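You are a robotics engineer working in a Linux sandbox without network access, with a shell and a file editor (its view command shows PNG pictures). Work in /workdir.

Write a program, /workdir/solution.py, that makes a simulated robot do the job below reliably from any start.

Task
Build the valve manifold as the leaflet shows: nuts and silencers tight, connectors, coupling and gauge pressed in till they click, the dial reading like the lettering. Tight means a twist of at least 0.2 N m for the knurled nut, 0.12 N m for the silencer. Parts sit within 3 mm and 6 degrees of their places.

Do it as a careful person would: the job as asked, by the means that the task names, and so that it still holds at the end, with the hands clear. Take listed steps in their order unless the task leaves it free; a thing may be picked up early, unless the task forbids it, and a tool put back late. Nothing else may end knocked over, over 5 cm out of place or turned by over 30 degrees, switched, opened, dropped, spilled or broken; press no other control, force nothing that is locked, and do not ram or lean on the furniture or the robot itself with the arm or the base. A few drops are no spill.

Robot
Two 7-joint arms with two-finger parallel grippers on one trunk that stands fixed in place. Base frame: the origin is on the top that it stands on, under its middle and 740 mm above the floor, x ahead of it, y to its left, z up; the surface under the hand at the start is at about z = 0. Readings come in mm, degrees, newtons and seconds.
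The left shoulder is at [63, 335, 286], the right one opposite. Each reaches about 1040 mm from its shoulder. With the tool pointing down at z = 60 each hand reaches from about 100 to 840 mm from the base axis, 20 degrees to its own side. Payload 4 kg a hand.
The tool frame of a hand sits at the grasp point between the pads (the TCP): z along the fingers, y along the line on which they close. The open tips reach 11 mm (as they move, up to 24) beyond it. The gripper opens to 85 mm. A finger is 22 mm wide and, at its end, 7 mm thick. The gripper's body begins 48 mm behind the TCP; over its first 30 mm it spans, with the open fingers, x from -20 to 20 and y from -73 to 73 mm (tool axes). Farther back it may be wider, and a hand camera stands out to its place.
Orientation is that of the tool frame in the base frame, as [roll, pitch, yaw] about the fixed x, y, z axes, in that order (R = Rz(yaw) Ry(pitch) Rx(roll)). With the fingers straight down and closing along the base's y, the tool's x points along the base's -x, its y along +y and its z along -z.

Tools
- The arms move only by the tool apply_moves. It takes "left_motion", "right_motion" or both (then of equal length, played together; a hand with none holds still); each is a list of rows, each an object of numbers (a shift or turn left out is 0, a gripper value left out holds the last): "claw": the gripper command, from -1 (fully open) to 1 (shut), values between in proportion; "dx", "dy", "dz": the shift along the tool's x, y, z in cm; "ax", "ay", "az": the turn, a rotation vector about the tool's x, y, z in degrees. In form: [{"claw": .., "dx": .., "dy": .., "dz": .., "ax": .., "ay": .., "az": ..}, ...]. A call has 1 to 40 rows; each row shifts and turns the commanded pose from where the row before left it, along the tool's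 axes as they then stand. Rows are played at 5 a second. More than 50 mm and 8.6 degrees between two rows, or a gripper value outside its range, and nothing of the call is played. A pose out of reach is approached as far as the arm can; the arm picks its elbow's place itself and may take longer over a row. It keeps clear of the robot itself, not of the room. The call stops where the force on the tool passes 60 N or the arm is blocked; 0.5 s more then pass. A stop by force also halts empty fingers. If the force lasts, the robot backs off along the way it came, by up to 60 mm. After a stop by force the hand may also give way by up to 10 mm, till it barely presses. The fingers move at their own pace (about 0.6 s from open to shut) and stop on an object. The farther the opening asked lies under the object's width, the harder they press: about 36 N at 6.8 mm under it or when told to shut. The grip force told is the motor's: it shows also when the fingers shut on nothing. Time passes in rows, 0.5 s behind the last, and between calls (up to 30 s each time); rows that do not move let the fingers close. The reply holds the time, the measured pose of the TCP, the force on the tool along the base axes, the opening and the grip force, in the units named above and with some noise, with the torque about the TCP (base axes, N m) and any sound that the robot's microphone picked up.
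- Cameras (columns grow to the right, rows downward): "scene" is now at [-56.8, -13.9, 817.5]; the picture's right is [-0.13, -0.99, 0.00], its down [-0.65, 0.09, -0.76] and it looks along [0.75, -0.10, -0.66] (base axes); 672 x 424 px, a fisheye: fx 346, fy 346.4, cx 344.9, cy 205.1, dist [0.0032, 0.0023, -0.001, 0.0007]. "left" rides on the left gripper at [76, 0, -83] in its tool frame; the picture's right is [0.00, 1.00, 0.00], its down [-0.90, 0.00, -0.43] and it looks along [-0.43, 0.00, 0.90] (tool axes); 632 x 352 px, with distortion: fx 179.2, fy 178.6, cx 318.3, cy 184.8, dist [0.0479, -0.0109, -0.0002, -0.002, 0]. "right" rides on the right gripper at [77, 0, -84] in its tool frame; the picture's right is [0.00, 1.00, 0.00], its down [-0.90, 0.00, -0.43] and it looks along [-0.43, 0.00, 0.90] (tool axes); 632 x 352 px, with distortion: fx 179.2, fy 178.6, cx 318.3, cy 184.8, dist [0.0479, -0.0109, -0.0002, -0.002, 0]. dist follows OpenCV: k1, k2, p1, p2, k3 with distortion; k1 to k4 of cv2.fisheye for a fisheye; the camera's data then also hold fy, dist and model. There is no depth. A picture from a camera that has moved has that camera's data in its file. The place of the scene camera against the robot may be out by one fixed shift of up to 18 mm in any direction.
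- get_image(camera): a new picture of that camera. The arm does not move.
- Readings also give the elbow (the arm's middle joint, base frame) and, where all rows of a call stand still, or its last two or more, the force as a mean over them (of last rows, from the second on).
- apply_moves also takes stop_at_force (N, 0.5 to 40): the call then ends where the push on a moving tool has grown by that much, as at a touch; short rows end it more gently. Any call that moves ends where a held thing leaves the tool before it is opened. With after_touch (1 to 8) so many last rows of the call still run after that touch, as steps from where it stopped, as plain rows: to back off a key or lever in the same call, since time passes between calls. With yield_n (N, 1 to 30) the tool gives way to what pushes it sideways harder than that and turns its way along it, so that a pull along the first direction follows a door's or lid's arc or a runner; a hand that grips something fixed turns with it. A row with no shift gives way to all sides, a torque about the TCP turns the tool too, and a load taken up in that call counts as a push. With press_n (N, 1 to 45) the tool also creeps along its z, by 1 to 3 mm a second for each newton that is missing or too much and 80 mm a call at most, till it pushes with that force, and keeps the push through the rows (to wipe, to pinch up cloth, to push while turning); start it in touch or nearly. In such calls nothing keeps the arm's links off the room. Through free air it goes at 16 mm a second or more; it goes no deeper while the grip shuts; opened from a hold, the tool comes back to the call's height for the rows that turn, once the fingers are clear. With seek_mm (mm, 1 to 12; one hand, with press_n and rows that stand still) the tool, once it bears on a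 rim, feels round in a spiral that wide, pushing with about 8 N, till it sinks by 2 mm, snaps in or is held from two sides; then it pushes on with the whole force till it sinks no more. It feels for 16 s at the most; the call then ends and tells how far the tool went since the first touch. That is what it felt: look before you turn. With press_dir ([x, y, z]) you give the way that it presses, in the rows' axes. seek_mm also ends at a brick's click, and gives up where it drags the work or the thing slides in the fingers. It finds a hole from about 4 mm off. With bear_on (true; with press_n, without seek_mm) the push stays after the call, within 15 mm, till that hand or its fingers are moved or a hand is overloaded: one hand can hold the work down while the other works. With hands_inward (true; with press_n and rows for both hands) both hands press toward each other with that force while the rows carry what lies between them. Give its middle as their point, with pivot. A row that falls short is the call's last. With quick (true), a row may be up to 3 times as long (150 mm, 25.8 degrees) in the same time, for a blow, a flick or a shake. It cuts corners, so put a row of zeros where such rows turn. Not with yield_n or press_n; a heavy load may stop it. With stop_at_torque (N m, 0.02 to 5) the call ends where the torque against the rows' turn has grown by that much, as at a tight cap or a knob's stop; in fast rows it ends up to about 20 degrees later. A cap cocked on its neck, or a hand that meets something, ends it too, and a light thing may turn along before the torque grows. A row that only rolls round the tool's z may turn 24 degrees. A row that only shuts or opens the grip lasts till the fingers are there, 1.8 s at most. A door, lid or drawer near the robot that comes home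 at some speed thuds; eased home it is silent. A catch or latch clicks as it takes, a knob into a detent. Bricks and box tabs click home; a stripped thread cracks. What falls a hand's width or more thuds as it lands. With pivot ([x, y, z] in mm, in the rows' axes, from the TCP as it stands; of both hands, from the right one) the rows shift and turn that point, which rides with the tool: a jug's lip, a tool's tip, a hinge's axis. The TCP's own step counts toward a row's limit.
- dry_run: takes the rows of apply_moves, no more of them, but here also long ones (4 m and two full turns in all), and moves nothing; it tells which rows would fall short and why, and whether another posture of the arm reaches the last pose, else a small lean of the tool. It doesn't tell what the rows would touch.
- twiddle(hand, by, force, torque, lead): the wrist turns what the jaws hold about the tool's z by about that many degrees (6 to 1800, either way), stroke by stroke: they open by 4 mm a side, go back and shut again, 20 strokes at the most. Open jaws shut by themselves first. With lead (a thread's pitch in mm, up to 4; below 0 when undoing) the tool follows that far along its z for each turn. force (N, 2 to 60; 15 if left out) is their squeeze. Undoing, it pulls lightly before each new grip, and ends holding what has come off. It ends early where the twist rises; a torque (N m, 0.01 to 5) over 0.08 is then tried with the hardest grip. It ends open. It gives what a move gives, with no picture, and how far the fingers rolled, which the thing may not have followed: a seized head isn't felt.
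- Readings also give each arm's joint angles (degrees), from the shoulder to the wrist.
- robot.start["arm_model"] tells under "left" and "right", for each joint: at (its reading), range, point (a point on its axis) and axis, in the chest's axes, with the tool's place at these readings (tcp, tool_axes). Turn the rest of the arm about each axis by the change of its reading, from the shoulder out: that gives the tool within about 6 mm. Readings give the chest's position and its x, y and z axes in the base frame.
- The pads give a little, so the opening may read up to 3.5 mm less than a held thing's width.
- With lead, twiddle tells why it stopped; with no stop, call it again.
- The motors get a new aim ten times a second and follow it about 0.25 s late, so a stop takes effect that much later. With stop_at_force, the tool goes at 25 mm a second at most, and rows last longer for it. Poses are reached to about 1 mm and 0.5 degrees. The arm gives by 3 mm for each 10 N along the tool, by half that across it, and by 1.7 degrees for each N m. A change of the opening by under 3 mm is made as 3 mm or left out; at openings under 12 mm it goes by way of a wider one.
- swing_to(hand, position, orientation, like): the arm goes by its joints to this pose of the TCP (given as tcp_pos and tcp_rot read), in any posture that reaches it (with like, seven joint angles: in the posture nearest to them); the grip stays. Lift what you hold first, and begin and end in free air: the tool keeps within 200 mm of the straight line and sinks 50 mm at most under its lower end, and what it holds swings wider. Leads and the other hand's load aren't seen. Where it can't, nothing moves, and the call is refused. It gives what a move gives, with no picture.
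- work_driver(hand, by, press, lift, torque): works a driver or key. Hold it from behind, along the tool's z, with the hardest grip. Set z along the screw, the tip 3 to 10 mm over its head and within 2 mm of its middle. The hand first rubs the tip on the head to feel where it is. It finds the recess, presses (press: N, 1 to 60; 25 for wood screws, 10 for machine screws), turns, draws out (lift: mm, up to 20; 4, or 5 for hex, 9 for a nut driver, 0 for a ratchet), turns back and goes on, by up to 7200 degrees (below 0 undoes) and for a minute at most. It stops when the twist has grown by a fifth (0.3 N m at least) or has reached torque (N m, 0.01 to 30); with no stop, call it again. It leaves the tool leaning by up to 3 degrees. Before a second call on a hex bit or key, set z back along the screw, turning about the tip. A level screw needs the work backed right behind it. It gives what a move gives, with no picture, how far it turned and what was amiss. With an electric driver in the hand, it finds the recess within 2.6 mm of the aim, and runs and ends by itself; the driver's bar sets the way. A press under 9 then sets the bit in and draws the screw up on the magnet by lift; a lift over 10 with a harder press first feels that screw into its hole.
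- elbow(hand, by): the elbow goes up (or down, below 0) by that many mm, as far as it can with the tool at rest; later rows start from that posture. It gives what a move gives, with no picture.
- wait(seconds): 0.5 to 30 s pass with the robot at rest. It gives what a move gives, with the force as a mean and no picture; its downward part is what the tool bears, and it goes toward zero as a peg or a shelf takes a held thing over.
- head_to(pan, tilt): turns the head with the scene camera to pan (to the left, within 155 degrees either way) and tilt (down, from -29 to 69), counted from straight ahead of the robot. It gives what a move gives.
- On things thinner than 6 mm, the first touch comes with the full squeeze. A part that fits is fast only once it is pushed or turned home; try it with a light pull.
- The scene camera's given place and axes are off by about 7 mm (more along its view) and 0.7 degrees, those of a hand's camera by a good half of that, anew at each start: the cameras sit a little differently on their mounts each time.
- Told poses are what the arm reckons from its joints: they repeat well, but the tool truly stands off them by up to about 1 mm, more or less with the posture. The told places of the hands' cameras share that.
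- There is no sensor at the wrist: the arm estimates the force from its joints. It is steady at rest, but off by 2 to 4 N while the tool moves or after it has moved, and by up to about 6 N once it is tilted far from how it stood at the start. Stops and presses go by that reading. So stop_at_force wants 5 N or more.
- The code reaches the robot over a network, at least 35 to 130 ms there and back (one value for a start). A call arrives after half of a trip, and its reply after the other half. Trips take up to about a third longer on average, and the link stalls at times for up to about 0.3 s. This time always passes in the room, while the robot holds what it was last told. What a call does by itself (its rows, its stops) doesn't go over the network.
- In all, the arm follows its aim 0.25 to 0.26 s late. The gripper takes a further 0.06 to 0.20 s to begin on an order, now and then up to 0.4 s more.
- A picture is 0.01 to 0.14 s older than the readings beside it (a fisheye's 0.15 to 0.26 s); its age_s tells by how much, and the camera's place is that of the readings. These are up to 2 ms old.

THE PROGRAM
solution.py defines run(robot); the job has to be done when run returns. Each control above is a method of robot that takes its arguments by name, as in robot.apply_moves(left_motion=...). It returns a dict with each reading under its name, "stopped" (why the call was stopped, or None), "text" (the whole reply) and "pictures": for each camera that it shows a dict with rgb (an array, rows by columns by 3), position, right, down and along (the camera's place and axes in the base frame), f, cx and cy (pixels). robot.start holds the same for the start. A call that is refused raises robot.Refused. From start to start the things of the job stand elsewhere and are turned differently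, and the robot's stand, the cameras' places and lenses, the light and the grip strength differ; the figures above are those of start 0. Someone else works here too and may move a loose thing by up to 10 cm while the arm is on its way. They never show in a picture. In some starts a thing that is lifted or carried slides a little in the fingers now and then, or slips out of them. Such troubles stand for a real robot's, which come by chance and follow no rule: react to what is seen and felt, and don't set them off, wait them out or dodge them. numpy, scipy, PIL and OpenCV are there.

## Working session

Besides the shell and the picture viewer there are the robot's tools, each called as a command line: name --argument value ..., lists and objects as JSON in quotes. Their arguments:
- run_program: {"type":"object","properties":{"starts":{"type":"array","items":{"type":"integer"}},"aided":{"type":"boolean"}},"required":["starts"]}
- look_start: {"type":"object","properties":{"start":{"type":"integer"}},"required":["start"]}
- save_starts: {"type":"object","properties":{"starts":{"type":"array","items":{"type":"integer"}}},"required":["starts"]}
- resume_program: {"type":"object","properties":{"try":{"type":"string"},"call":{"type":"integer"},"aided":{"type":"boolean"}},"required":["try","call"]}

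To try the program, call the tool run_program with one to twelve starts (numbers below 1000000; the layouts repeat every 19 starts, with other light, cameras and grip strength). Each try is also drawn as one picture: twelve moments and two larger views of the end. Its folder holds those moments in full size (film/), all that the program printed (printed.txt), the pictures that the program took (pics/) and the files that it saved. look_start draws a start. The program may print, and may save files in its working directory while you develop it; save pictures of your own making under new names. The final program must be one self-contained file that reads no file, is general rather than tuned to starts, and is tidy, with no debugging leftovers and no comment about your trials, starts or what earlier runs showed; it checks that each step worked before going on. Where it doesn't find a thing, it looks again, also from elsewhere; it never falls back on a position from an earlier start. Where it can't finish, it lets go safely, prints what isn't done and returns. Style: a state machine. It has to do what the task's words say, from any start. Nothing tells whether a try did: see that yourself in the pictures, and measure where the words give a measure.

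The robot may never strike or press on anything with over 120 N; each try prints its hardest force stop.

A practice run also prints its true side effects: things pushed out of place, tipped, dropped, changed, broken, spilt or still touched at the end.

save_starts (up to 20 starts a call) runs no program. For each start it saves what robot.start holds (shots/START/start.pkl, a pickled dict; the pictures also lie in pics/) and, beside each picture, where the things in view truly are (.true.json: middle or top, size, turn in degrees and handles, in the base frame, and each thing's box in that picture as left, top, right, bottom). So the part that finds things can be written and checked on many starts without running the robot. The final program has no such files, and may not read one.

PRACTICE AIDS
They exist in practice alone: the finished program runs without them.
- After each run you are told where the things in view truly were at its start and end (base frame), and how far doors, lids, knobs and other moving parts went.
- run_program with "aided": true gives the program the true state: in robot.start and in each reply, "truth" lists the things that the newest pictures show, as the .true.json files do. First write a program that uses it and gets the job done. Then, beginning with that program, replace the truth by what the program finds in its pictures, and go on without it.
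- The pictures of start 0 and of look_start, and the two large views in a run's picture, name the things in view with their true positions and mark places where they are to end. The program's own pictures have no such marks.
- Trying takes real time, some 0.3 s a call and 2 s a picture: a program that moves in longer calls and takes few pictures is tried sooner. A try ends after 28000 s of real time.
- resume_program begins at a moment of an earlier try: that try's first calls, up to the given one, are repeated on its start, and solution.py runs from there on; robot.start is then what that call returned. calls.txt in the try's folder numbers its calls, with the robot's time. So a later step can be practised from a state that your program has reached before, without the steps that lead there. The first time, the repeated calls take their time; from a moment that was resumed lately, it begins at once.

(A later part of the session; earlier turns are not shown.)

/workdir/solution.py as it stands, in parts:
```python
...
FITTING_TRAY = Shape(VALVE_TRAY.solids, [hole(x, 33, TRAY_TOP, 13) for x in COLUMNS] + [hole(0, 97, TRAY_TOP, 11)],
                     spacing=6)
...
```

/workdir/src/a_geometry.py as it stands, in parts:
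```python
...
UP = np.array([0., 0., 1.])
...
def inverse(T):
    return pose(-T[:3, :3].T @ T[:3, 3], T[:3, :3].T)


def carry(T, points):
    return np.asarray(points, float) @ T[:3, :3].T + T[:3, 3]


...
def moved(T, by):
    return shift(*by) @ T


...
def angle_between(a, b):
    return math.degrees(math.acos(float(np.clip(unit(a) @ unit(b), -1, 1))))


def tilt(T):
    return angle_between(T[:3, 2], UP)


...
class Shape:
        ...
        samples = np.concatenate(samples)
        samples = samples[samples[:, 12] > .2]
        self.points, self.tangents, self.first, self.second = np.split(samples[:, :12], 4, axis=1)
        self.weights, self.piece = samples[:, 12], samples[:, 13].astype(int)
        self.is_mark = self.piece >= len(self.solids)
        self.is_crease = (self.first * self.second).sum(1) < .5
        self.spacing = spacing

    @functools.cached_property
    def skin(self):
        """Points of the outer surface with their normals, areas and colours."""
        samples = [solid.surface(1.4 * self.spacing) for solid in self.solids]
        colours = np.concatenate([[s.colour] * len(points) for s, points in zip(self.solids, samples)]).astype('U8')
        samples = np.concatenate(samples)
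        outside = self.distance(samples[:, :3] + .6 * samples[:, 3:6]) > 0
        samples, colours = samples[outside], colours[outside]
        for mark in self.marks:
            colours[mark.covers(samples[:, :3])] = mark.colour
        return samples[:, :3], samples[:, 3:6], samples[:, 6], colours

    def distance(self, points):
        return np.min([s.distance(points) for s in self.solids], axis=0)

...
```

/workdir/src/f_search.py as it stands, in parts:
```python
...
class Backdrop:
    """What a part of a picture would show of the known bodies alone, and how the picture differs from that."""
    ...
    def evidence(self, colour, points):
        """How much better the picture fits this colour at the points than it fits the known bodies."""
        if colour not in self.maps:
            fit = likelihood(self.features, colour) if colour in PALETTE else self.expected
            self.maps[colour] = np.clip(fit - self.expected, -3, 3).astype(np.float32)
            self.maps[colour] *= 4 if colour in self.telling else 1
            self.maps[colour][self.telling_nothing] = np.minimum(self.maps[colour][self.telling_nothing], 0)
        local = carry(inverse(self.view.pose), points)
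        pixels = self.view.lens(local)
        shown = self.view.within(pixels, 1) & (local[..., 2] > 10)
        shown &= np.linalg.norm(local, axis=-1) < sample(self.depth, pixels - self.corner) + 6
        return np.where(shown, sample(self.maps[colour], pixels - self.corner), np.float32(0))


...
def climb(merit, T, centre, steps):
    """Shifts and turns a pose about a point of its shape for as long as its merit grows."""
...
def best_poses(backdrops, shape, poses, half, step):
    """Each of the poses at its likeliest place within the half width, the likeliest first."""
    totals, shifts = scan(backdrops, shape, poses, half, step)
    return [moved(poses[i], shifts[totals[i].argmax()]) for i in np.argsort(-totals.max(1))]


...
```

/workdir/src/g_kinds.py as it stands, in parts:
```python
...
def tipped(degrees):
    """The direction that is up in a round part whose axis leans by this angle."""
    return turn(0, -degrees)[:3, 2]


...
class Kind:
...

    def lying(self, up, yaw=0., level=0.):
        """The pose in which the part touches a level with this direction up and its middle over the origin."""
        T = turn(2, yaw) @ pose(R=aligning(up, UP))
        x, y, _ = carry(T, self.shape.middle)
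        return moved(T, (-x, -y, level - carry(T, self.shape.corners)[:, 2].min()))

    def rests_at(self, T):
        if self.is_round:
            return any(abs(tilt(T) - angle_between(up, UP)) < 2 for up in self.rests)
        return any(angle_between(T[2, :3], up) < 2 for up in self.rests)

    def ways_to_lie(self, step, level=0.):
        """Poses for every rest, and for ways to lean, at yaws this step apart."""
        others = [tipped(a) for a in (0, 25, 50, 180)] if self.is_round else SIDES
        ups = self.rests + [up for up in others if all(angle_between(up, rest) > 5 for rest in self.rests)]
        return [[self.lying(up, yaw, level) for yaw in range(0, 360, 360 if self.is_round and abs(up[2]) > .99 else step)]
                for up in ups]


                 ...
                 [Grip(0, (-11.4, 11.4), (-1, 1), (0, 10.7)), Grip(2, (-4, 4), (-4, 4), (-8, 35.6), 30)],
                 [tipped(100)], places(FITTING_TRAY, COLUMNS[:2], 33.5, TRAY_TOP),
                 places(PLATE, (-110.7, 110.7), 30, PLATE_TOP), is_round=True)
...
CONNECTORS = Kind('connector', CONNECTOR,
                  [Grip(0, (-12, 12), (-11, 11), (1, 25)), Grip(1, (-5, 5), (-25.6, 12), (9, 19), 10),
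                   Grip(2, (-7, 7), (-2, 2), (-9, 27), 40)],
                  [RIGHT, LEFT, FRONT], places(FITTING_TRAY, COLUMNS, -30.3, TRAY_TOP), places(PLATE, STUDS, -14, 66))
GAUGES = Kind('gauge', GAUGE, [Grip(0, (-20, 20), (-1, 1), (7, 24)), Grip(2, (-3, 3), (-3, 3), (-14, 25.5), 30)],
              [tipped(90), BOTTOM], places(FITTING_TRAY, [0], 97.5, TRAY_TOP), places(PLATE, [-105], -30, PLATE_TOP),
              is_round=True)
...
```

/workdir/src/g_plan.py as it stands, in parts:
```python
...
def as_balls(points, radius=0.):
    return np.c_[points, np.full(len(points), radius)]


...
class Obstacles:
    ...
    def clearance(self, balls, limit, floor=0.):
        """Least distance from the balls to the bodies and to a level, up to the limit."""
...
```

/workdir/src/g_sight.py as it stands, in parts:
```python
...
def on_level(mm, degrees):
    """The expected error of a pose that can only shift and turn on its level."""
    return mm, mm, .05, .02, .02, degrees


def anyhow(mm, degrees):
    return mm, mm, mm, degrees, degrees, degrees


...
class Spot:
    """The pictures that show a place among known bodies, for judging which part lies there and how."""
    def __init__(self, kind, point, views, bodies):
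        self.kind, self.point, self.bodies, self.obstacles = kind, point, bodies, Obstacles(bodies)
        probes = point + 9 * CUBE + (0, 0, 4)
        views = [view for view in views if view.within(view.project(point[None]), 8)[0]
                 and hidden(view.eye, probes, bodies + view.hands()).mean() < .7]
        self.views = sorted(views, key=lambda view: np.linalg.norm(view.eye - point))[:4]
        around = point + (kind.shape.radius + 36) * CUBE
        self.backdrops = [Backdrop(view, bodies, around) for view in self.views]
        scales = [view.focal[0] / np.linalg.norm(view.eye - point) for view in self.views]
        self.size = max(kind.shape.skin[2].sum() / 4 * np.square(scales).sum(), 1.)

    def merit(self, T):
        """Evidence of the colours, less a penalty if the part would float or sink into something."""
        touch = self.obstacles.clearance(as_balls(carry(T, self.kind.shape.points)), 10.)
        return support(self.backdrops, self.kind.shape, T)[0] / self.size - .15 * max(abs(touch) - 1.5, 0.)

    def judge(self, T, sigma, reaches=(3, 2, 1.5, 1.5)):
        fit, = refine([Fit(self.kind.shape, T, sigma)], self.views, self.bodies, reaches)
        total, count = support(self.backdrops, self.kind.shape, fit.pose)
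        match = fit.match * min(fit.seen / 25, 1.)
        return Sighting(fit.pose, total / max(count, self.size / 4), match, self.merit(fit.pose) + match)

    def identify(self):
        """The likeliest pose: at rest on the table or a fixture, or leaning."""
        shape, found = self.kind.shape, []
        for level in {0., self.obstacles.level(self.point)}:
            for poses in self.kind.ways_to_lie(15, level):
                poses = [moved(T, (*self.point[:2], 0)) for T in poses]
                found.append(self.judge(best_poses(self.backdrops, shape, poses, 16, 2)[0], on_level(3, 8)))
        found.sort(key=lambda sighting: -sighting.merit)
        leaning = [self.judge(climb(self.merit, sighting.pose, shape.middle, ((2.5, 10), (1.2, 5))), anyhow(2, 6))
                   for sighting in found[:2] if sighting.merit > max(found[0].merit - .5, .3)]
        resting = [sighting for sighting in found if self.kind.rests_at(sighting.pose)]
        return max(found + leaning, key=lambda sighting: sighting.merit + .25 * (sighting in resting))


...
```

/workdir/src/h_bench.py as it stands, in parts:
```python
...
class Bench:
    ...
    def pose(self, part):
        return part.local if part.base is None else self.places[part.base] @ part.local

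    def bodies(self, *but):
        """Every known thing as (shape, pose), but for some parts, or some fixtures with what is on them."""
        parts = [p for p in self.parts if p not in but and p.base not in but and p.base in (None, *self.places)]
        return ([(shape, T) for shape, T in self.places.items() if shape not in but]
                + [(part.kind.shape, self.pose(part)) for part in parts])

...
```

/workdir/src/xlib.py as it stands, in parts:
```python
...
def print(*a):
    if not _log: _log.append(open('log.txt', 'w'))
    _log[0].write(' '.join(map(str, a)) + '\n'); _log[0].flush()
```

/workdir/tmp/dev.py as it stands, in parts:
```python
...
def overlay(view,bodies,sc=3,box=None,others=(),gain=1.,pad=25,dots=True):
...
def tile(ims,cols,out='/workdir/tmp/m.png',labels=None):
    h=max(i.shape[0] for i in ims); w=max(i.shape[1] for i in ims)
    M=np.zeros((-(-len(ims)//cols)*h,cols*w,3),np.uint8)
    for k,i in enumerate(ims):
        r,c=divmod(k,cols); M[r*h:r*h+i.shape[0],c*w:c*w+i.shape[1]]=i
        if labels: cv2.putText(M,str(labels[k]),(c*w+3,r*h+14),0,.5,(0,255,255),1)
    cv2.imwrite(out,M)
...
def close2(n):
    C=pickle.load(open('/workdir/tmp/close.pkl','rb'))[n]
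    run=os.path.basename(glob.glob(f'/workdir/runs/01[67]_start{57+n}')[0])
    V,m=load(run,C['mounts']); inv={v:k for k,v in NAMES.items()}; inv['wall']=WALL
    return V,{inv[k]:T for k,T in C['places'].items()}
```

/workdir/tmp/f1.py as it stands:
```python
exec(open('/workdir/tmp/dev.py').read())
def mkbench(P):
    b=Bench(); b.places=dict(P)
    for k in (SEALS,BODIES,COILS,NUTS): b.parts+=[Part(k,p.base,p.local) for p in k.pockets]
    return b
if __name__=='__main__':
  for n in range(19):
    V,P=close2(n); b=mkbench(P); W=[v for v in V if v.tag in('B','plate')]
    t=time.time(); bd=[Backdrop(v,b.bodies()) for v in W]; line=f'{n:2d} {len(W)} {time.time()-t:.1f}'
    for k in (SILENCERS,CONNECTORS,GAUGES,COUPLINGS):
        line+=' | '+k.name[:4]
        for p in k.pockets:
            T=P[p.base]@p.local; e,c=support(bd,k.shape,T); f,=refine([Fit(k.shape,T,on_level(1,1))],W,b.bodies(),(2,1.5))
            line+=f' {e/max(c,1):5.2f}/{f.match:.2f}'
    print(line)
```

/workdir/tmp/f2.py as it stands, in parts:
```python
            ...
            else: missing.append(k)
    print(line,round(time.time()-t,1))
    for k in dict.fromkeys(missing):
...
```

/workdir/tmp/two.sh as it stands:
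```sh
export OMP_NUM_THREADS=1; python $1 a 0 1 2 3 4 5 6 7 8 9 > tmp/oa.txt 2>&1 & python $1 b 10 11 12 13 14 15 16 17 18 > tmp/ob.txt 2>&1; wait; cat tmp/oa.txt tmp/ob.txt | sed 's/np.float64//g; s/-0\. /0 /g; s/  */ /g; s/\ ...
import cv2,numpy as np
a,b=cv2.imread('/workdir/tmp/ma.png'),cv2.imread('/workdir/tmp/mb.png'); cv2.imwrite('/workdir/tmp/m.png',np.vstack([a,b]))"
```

View /workdir/tmp/m.png

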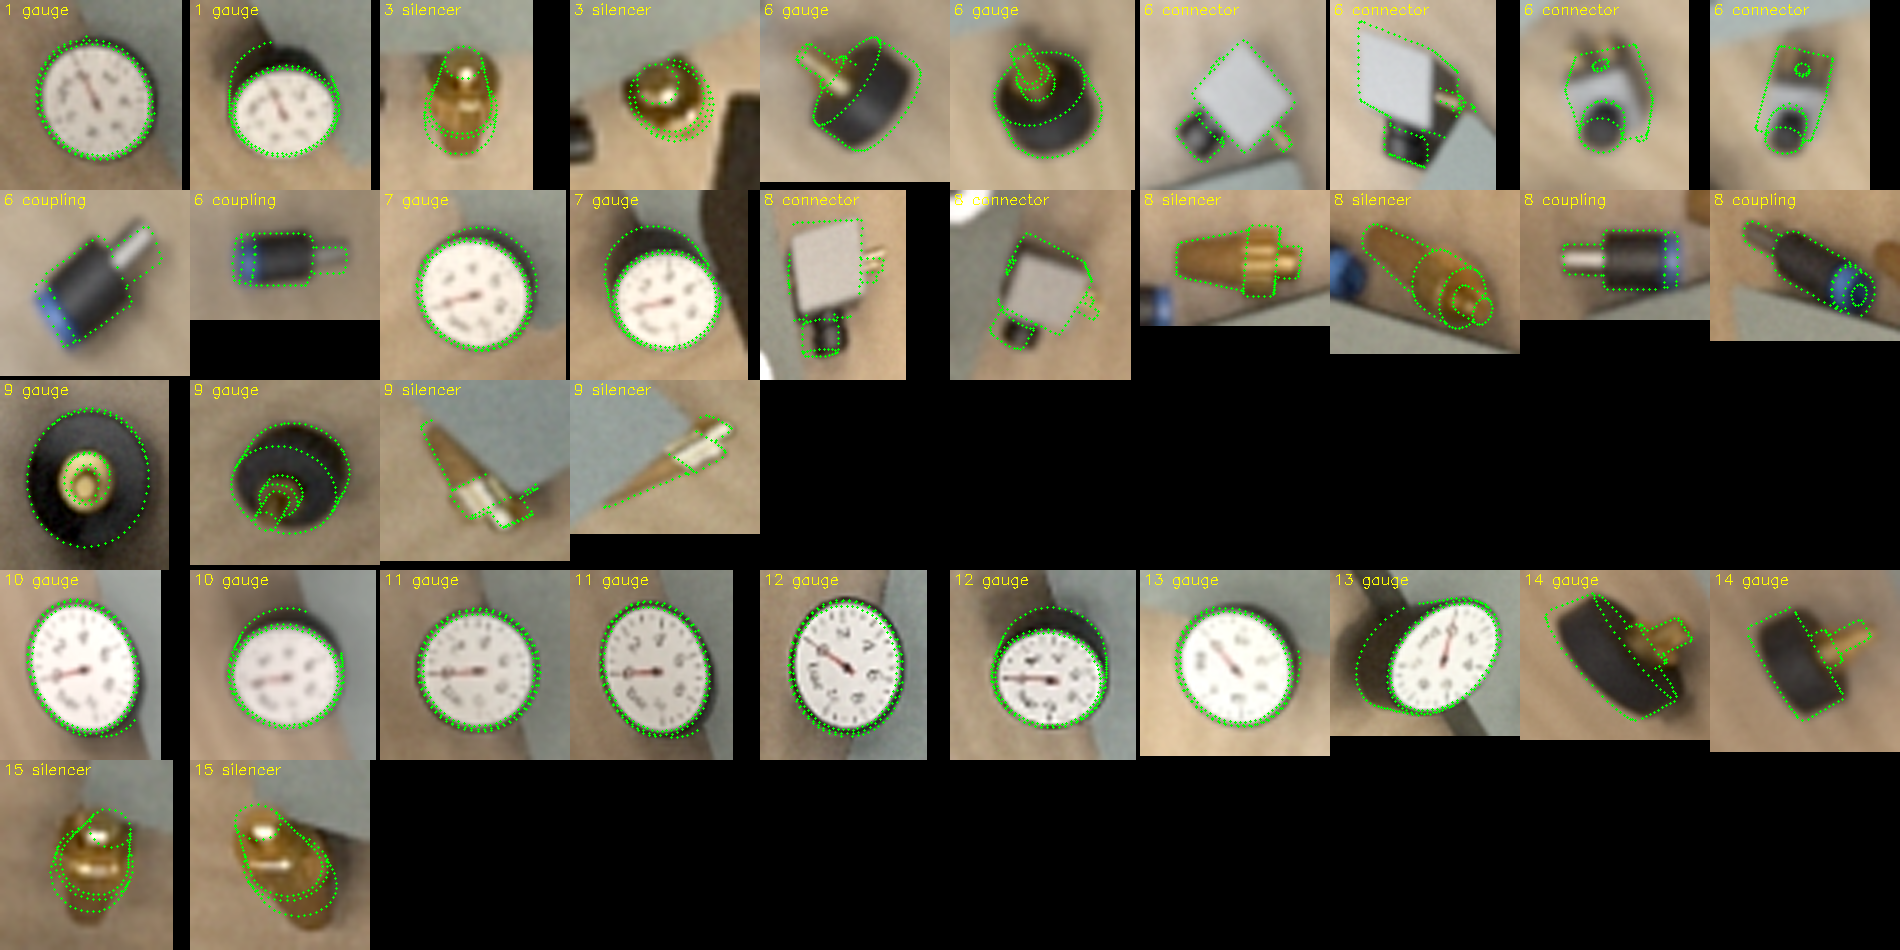

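```bash
cd /workdir; sed -i 's/for a in (0, 25, 50, 180)\]/for a in (0, 25, 50, 130, 155, 180)]/' src/g_kinds.py; cat > tmp/f5.py <<'EOF'
exec(open('/workdir/tmp/f1.py').read().split("if __name__")[0])
ims=[];lab=[]
for n,k,pt in ((0,CONNECTORS,(109,48,12)),(8,CONNECTORS,(21,-151,12)),(14,GAUGES,(-61,168,17)),(18,CONNECTORS,(-114,9,12))):
    V,P=close2(n); b=mkbench(P); W=[v for v in V if v.tag in('B','plate')]
    sp=Spot(k,carry(P[FITTING_TRAY],pt),W,b.bodies()); found=[]
    for poses in k.ways_to_lie(15,0):
        poses=[moved(T,(*sp.point[:2],0)) for T in poses]
        for T in best_poses(sp.backdrops,k.shape,poses,16,2)[:2]: found.append(sp.judge(T,on_level(3,8)))
    found.sort(key=lambda s:-s.merit)
    for o in found[:4]: print(n,carry(inverse(P[FITTING_TRAY]),carry(o.pose,k.shape.middle)).round(1),f'c{o.colour:.2f} m{o.match:.2f} M{o.merit:.2f} up{o.pose[2,:3].round(2)}',round(sp.obstacles.clearance(as_balls(carry(o.pose,k.shape.points)),10),1))
    for o in found[:2]:
        ims+=[overlay(v,[(k.shape,o.pose)],230,'auto',pad=8,gain=1.3,others=b.bodies()) for v in (sp.views*2)[:4]]
tile(ims,8)
EOF
python tmp/f5.py
```

```text
0 [109.2  49.7  12. ] c1.99 m0.70 M2.38 up[1. 0. 0.] 0.0
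0 [117.4  49.8  12. ] c2.03 m0.63 M2.35 up[-1.  0. -0.] -0.0
0 [108.4  48.1  12. ] c1.90 m0.64 M2.28 up[1. 0. 0.] 0.0
0 [112.9  49.6  18. ] c2.11 m0.55 M2.23 up[ 0.  0. -1.] -0.0
8 [  20.8 -150.4   12. ] c2.17 m0.77 M2.64 up[ 1.  0. -0.] -0.0
8 [  21.  -148.4   12. ] c2.21 m0.59 M2.46 up[1. 0. 0.] 0.0
8 [  21.2 -146.2   18. ] c2.21 m0.47 M2.32 up[ 0.  0. -1.] -0.0
8 [  21.6 -145.1   18. ] c2.20 m0.50 M2.30 up[ 0.  0. -1.] -0.0
14 [-62.8 164.1  20.1] c0.73 m0.44 M1.09 up[0. 1. 0.] 0.0
14 [-61.7 167.9  20.1] c0.80 m0.36 M1.04 up[ 0.  1. -0.] 0.0
14 [-61.4 176.1  15.8] c0.32 m0.34 M0.59 up[0.   0.77 0.64] 0.2
14 [-61.4 175.9  15.8] c0.26 m0.32 M0.52 up[-0.    0.77  0.64] 0.2
18 [-112.4    7.6   12. ] c1.88 m0.66 M2.39 up[ 1.  0. -0.] -0.0
18 [-111.5    6.8   12. ] c1.77 m0.72 M2.37 up[ 1.  0. -0.] -0.0
18 [-112.7   -1.3   12. ] c1.77 m0.65 M2.30 up[-1.  0. -0.] -0.0
18 [-112.5    2.2   18. ] c1.94 m0.47 M2.18 up[ 0. -0. -1.] -0.0
```

View /workdir/tmp/m.png

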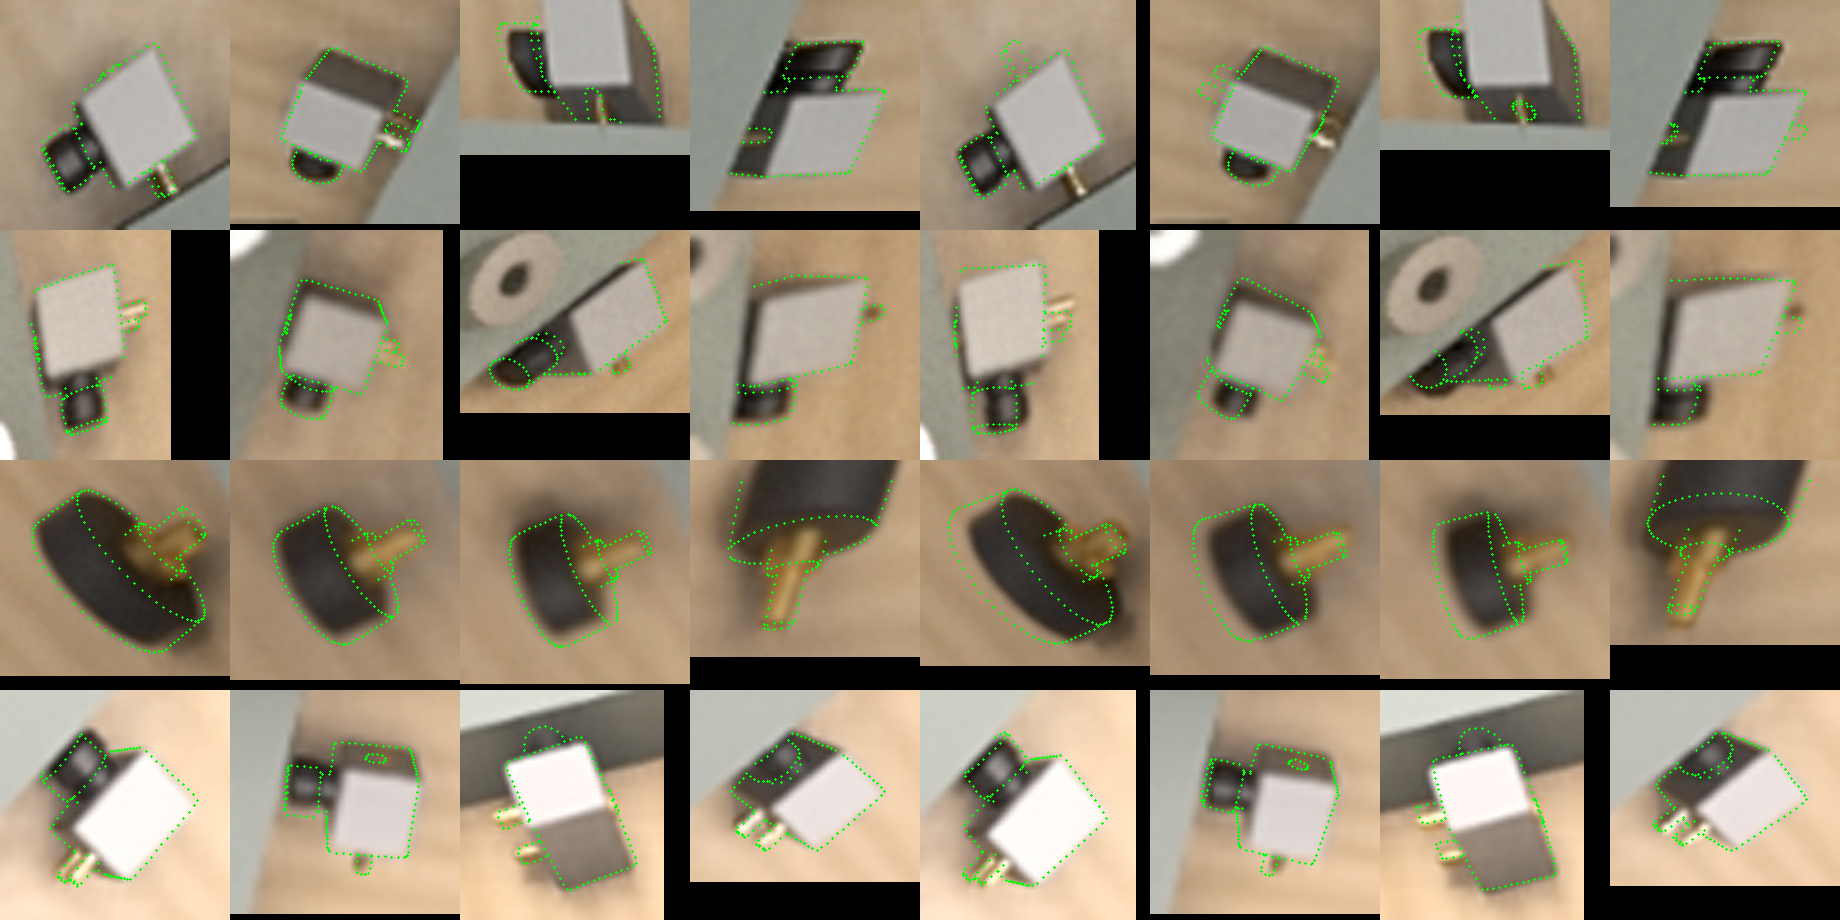

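```bash
cd /workdir; python - <<'EOF'
p='/workdir/src/g_sight.py'; s=open(p).read()
s=s.replace("self.backdrops = [Backdrop(view, bodies, around) for view in self.views]","self.backdrops = [Backdrop(view, bodies, around, telling=kind.telling) for view in self.views]")
s=s.replace("reaches=(3, 2, 1.5, 1.5)):","reaches=(4, 3, 2.5, 2, 1.5, 1.5)):")
s=s.replace('''        shape, found = self.kind.shape, []
        for level in {0., self.obstacles.level(self.point)}:
            for poses in self.kind.ways_to_lie(15, level):
                poses = [moved(T, (*self.point[:2], 0)) for T in poses]
                found.append(self.judge(best_poses(self.backdrops, shape, poses, 16, 2)[0], on_level(3, 8)))
        found.sort(key=lambda sighting: -sighting.merit)
        leaning = [self.judge(climb(self.merit, sighting.pose, shape.middle, ((2.5, 10), (1.2, 5))), anyhow(2, 6))
                   for sighting in found[:2] if sighting.merit > max(found[0].merit - .5, .3)]
        resting = [sighting for sighting in found if self.kind.rests_at(sighting.pose)]
        return max(found + leaning, key=lambda sighting: sighting.merit + .25 * (sighting in resting))
''','''        shape, guesses = self.kind.shape, []
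        for level in {0., self.obstacles.level(self.point)}:
            for poses in self.kind.ways_to_lie(12, level):
                poses = [moved(T, (*self.point[:2], 0)) for T in poses]
                guesses += best_poses(self.backdrops, shape, poses, 16, 2)[:3]
        guesses.sort(key=lambda T: -self.merit(T))
        found = sorted((self.judge(T, on_level(3, 8)) for T in guesses[:8]), key=lambda sighting: -sighting.merit)
        if found[0].merit > .3:
            other = [s for s in found if angle_between(s.pose[2, :3], found[0].pose[2, :3]) > 20][:1]
            found += [self.judge(climb(self.merit, s.pose, shape.middle, ((2.5, 10), (1.2, 5))), anyhow(2, 6))
                      for s in found[:1] + other if s.merit > found[0].merit - .6]
        return max(found, key=lambda sighting: sighting.merit + .25 * self.kind.rests_at(sighting.pose))
''')
open(p,'w').write(s)
p='/workdir/src/g_kinds.py'; s=open(p).read()
s=s.replace('''    def lying(self''','''    @functools.cached_property
    def telling(self):
        """The colours of the small features, which tell one way of lying from another."""
        _, _, areas, colours = self.shape.skin
        return [c for c in ('brass', 'blue') if 0 < areas[colours == c].sum() < .15 * areas.sum()]

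    def lying(self''')
s=s.replace("    def rests_at(self, T):\n        if self.is_round:\n            return any(abs(tilt(T) - angle_between(up, UP)) < 2","    def rests_at(self, T):\n        if self.is_round:\n            return any(abs(tilt(T) - angle_between(up, UP)) < 1")
s=s.replace("return any(angle_between(T[2, :3], up) < 2","return any(angle_between(T[2, :3], up) < 1")
s=s.replace("[tipped(100)]","[tipped(102)]")
open(p,'w').write(s)
p='/workdir/src/f_search.py'; s=open(p).read()
s=s.replace("*= 4 if colour in self.telling","*= 3 if colour in self.telling")
open(p,'w').write(s)
EOF
sed -i "s/if k is GAUGES: line.*//; s/    print(line,round(time.time()-t,1))//" tmp/f2.py; time sh tmp/two.sh tmp/f2.py
```

```text
0 conne * [ -8. -152. 12.] c2.08 m0.78 M2.56 up[ 1. 0 -0.] 8
0 conne * [109. 49. 12.] c1.96 m0.73 M2.38 up[1. 0. 0.] 8
0 silen * [ 59. 180. 11.] c2.16 m0.89 M3.03 up[0 0.98 -0.21] 5
0 silen * [-89. 140. 10.] c2.14 m0.88 M2.91 up[ 0. 0.98 -0.21] 5
0 coupl * [154. -88. 9.] c1.39 m0.89 M2.03 up[ 0. 1. -0.] 6
1 gauge * [-41. 136. 20.] c2.19 m0.88 M3.27 up[-0.03 -0.01 1. ] 5
1 silen * [-169. -43. 10.] c2.24 m0.78 M3.04 up[ 0. 0.98 -0.21] 5
1 silen * [105. -64. 10.] c2.23 m0.73 M2.99 up[0 0.98 -0.21] 5
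1 coupl * [-199. 120. 9.] c1.05 m0.86 M1.93 up[-0.26 0.97 0 ] 5
2 conne * [-114. -4. 12.] c1.71 m0.81 M2.31 up[ 1. -0.01 0. ] 6
2 silen * [-100. 95. 11.] c2.21 m0.87 M2.66 up[0 0.98 -0.21] 5
2 silen * [ 25. -179. 11.] c2.31 m0.84 M3.11 up[-0.01 0.98 -0.21] 5
2 coupl * [121. -91. 9.] c1.43 m0.92 M2.42 up[ 0. 1. -0.] 4
3 gauge * [ 68. 163. 20.] c0.83 m0.82 M1.48 up[0. 1. 0.] 6
3 gauge [-94. 137. 14.] c0.56 m0.65 M1.09 up[0.1 0.81 0.58] 6
3 conne * [-100. 137. 12.] c1.64 m0.88 M2.33 up[ 1. 0 0.] 5
3 silen * [-107. 95. 17.] c1.78 m0.86 M2.33 up[-0.26 0.78 -0.57] 4
4 conne * [-111. 88. 12.] c1.89 m0.78 M2.43 up[ 1. 0. -0.] 6
4 silen * [103. 39. 10.] c2.18 m0.74 M2.60 up[0 0.98 -0.21] 4
4 coupl * [ -66. -150. 9.] c1.43 m0.76 M2.21 up[0. 1. 0.] 4
4 coupl [ 192. -195. 20.] c1.14 m0.51 M-0.25 up[0 0.42 -0.91] 4
5 gauge * [ 14. 165. 20.] c0.80 m0.61 M1.29 up[0 1. 0.] 7
5 gauge [ 85. 166. 16.] c0.80 m0.37 M1.05 up[0 0.77 0.64] 7
5 conne * [-49. 171. 12.] c1.74 m0.88 M2.49 up[ 1. 0 0.] 7
5 conne * [ 80. 170. 12.] c1.66 m0.86 M2.40 up[1. 0. 0.] 7
5 coupl * [108. 39. 9.] c1.42 m0.82 M2.21 up[0 1. 0.] 5
6 gauge * [127. 133. 20.] c0.23 m0.53 M0.75 up[0. 1. 0.] 6
6 conne * [-109. 112. 18.] c2.33 m0.37 M2.33 up[ 0. 0 -1.] 8
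6 conne * [138. -26. 19.] c0.59 m0.61 M1.07 up[0 -1. -0.] 8
6 coupl * [-30. 181. 9.] c1.06 m0.55 M1.66 up[0 1. -0.] 5
7 gauge * [ 95. 101. 27.] c2.33 m0.85 M3.52 up[0.01 0.05 1. ] 5
7 gauge [ 12. 172. 20.] c0.26 m0.48 M0.70 up[0 1. -0.] 5
7 conne * [ 10. 171. 13.] c1.48 m0.86 M2.12 up[1. 0.01 0. ] 4
7 silen * [-72. 146. 11.] c2.00 m0.87 M2.64 up[ 0.19 0.96 -0.22] 3
8 conne * [ 21. -150. 12.] c2.23 m0.78 M2.67 up[1. 0. 0.] 7
8 silen * [107. 65. 11.] c2.07 m0.83 M2.72 up[ 0. 0.98 -0.21] 3
8 coupl * [103. 111. 9.] c1.34 m0.85 M2.06 up[0 1. 0.] 4
9 gauge * [ -1. 212. 20.] c1.35 m0.71 M1.93 up[0 0 -1.] 4
9 silen * [104. 117. 10.] c1.42 m0.80 M1.44 up[ 0. 0.98 -0.21] 3
10 gauge * [ 33. 141. 20.] c2.37 m0.84 M3.41 up[0 0. 1.] 9
10 gauge [ 111. -110. 14.] c0.91 m0.37 M1.30 up[0.18 0.75 0.64] 9
10 conne * [ 117. -101. 12.] c2.21 m0.86 M2.72 up[ 1. 0 0.] 8
10 conne * [136. -50. 12.] c2.01 m0.80 M2.66 up[ 1. 0. -0.] 8
10 silen * [-136. 86. 11.] c2.51 m0.88 M3.42 up[ 0. 0.98 -0.21] 4
11 gauge * [ 32. 137. 21.] c2.32 m0.83 M3.28 up[-0.01 0.02 1. ] 8
11 conne * [100. 125. 12.] c2.00 m0.73 M2.39 up[ 1. 0 -0.] 8
11 silen * [-98. 136. 10.] c2.19 m0.81 M2.91 up[0 0.98 -0.21] 5
11 silen [-109. 125. 22.] c1.29 m0.43 M1.46 up[ 0. 0.42 -0.91] 5
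11 coupl * [ 2. -192. 9.] c1.38 m0.94 M2.38 up[ 0. 1. -0.] 4
12 gauge * [ 0 135. 27.] c2.43 m0.90 M3.60 up[-0.02 0.08 1. ] 8
12 gauge [-112. -56. 14.] c0.47 m0.56 M0.96 up[0.12 0.82 0.56] 8
12 conne * [-113. -43. 12.] c1.78 m0.87 M2.51 up[ 1. 0. -0.] 6
12 silen * [-107. 75. 11.] c2.03 m0.87 M2.61 up[ 0.15 0.97 -0.2 ] 4
12 coupl * [ 75. 170. 9.] c1.60 m0.93 M2.63 up[0 1. -0.] 4
13 gauge * [-98. -50. 20.] c2.04 m0.85 M3.05 up[0 0 1.] 7
13 conne * [-113. 78. 12.] c2.31 m0.80 M2.47 up[ 1. 0. -0.] 8
13 conne * [112. 114. 12.] c1.88 m0.86 M2.50 up[1. 0. 0.] 8
13 silen * [ 66. 157. 10.] c2.24 m0.90 M3.05 up[-0.2 0.96 -0.2 ] 5
13 silen * [-103. 132. 11.] c2.09 m0.83 M2.66 up[ 0. 0.98 -0.21] 5
13 silen [ 253. -119. 11.] c0.27 m0.61 M-0.79 up[0 0.98 -0.21] 5
13 coupl * [101. -19. 9.] c1.90 m0.84 M2.49 up[0. 1. 0.] 5
14 gauge * [-63. 166. 20.] c0.81 m0.48 M1.17 up[0 1. -0.] 4
14 silen * [134. -27. 10.] c2.29 m0.79 M3.11 up[-0.07 0.97 -0.22] 3
15 gauge * [-29. 213. 20.] c0.84 m0.83 M1.59 up[ 0. 0 -1.] 7
15 conne * [-118. 82. 12.] c1.66 m0.90 M2.43 up[-1. 0. -0.] 6
15 conne * [114. -12. 12.] c2.04 m0.80 M2.54 up[ 1. 0. -0.] 6
15 conne [ 199. -164. 12.] c0.49 m0.60 M-0.86 up[-1. 0. 0.] 6
15 silen * [-111. -36. 10.] c2.14 m0.77 M2.94 up[0 0.98 -0.21] 4
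15 silen * [ 82. 147. 17.] c1.76 m0.74 M2.07 up[ 0.33 0.73 -0.6 ] 4
15 coupl * [ 86. 220. 9.] c0.69 m0.87 M1.46 up[0. 1. 0.] 5
15 coupl [ 199. -174. 19.] c0.56 m0.62 M-0.59 up[ 0. 0. -1.] 5
16 silen * [-48. 146. 11.] c2.20 m0.86 M2.60 up[0 0.98 -0.21] 4
17 conne * [-136. 4. 12.] c1.78 m0.76 M2.39 up[-1. 0. -0.] 6
17 conne * [153. 64. 12.] c1.65 m0.66 M2.18 up[ 1. 0 -0.] 6
17 silen * [148. -55. 11.] c1.84 m0.82 M2.68 up[ 0. 0.98 -0.21] 3
18 conne * [-113. 7. 12.] c1.91 m0.81 M2.51 up[ 1. 0. -0.] 6
18 conne * [-91. 140. 12.] c1.90 m0.76 M2.44 up[ 1. 0. -0.] 6
18 silen * [106. -81. 11.] c2.35 m0.83 M2.81 up[ 0. 0.98 -0.21] 5
real	2m40.479s
user	4m58.690s
sys	0m5.675s
```

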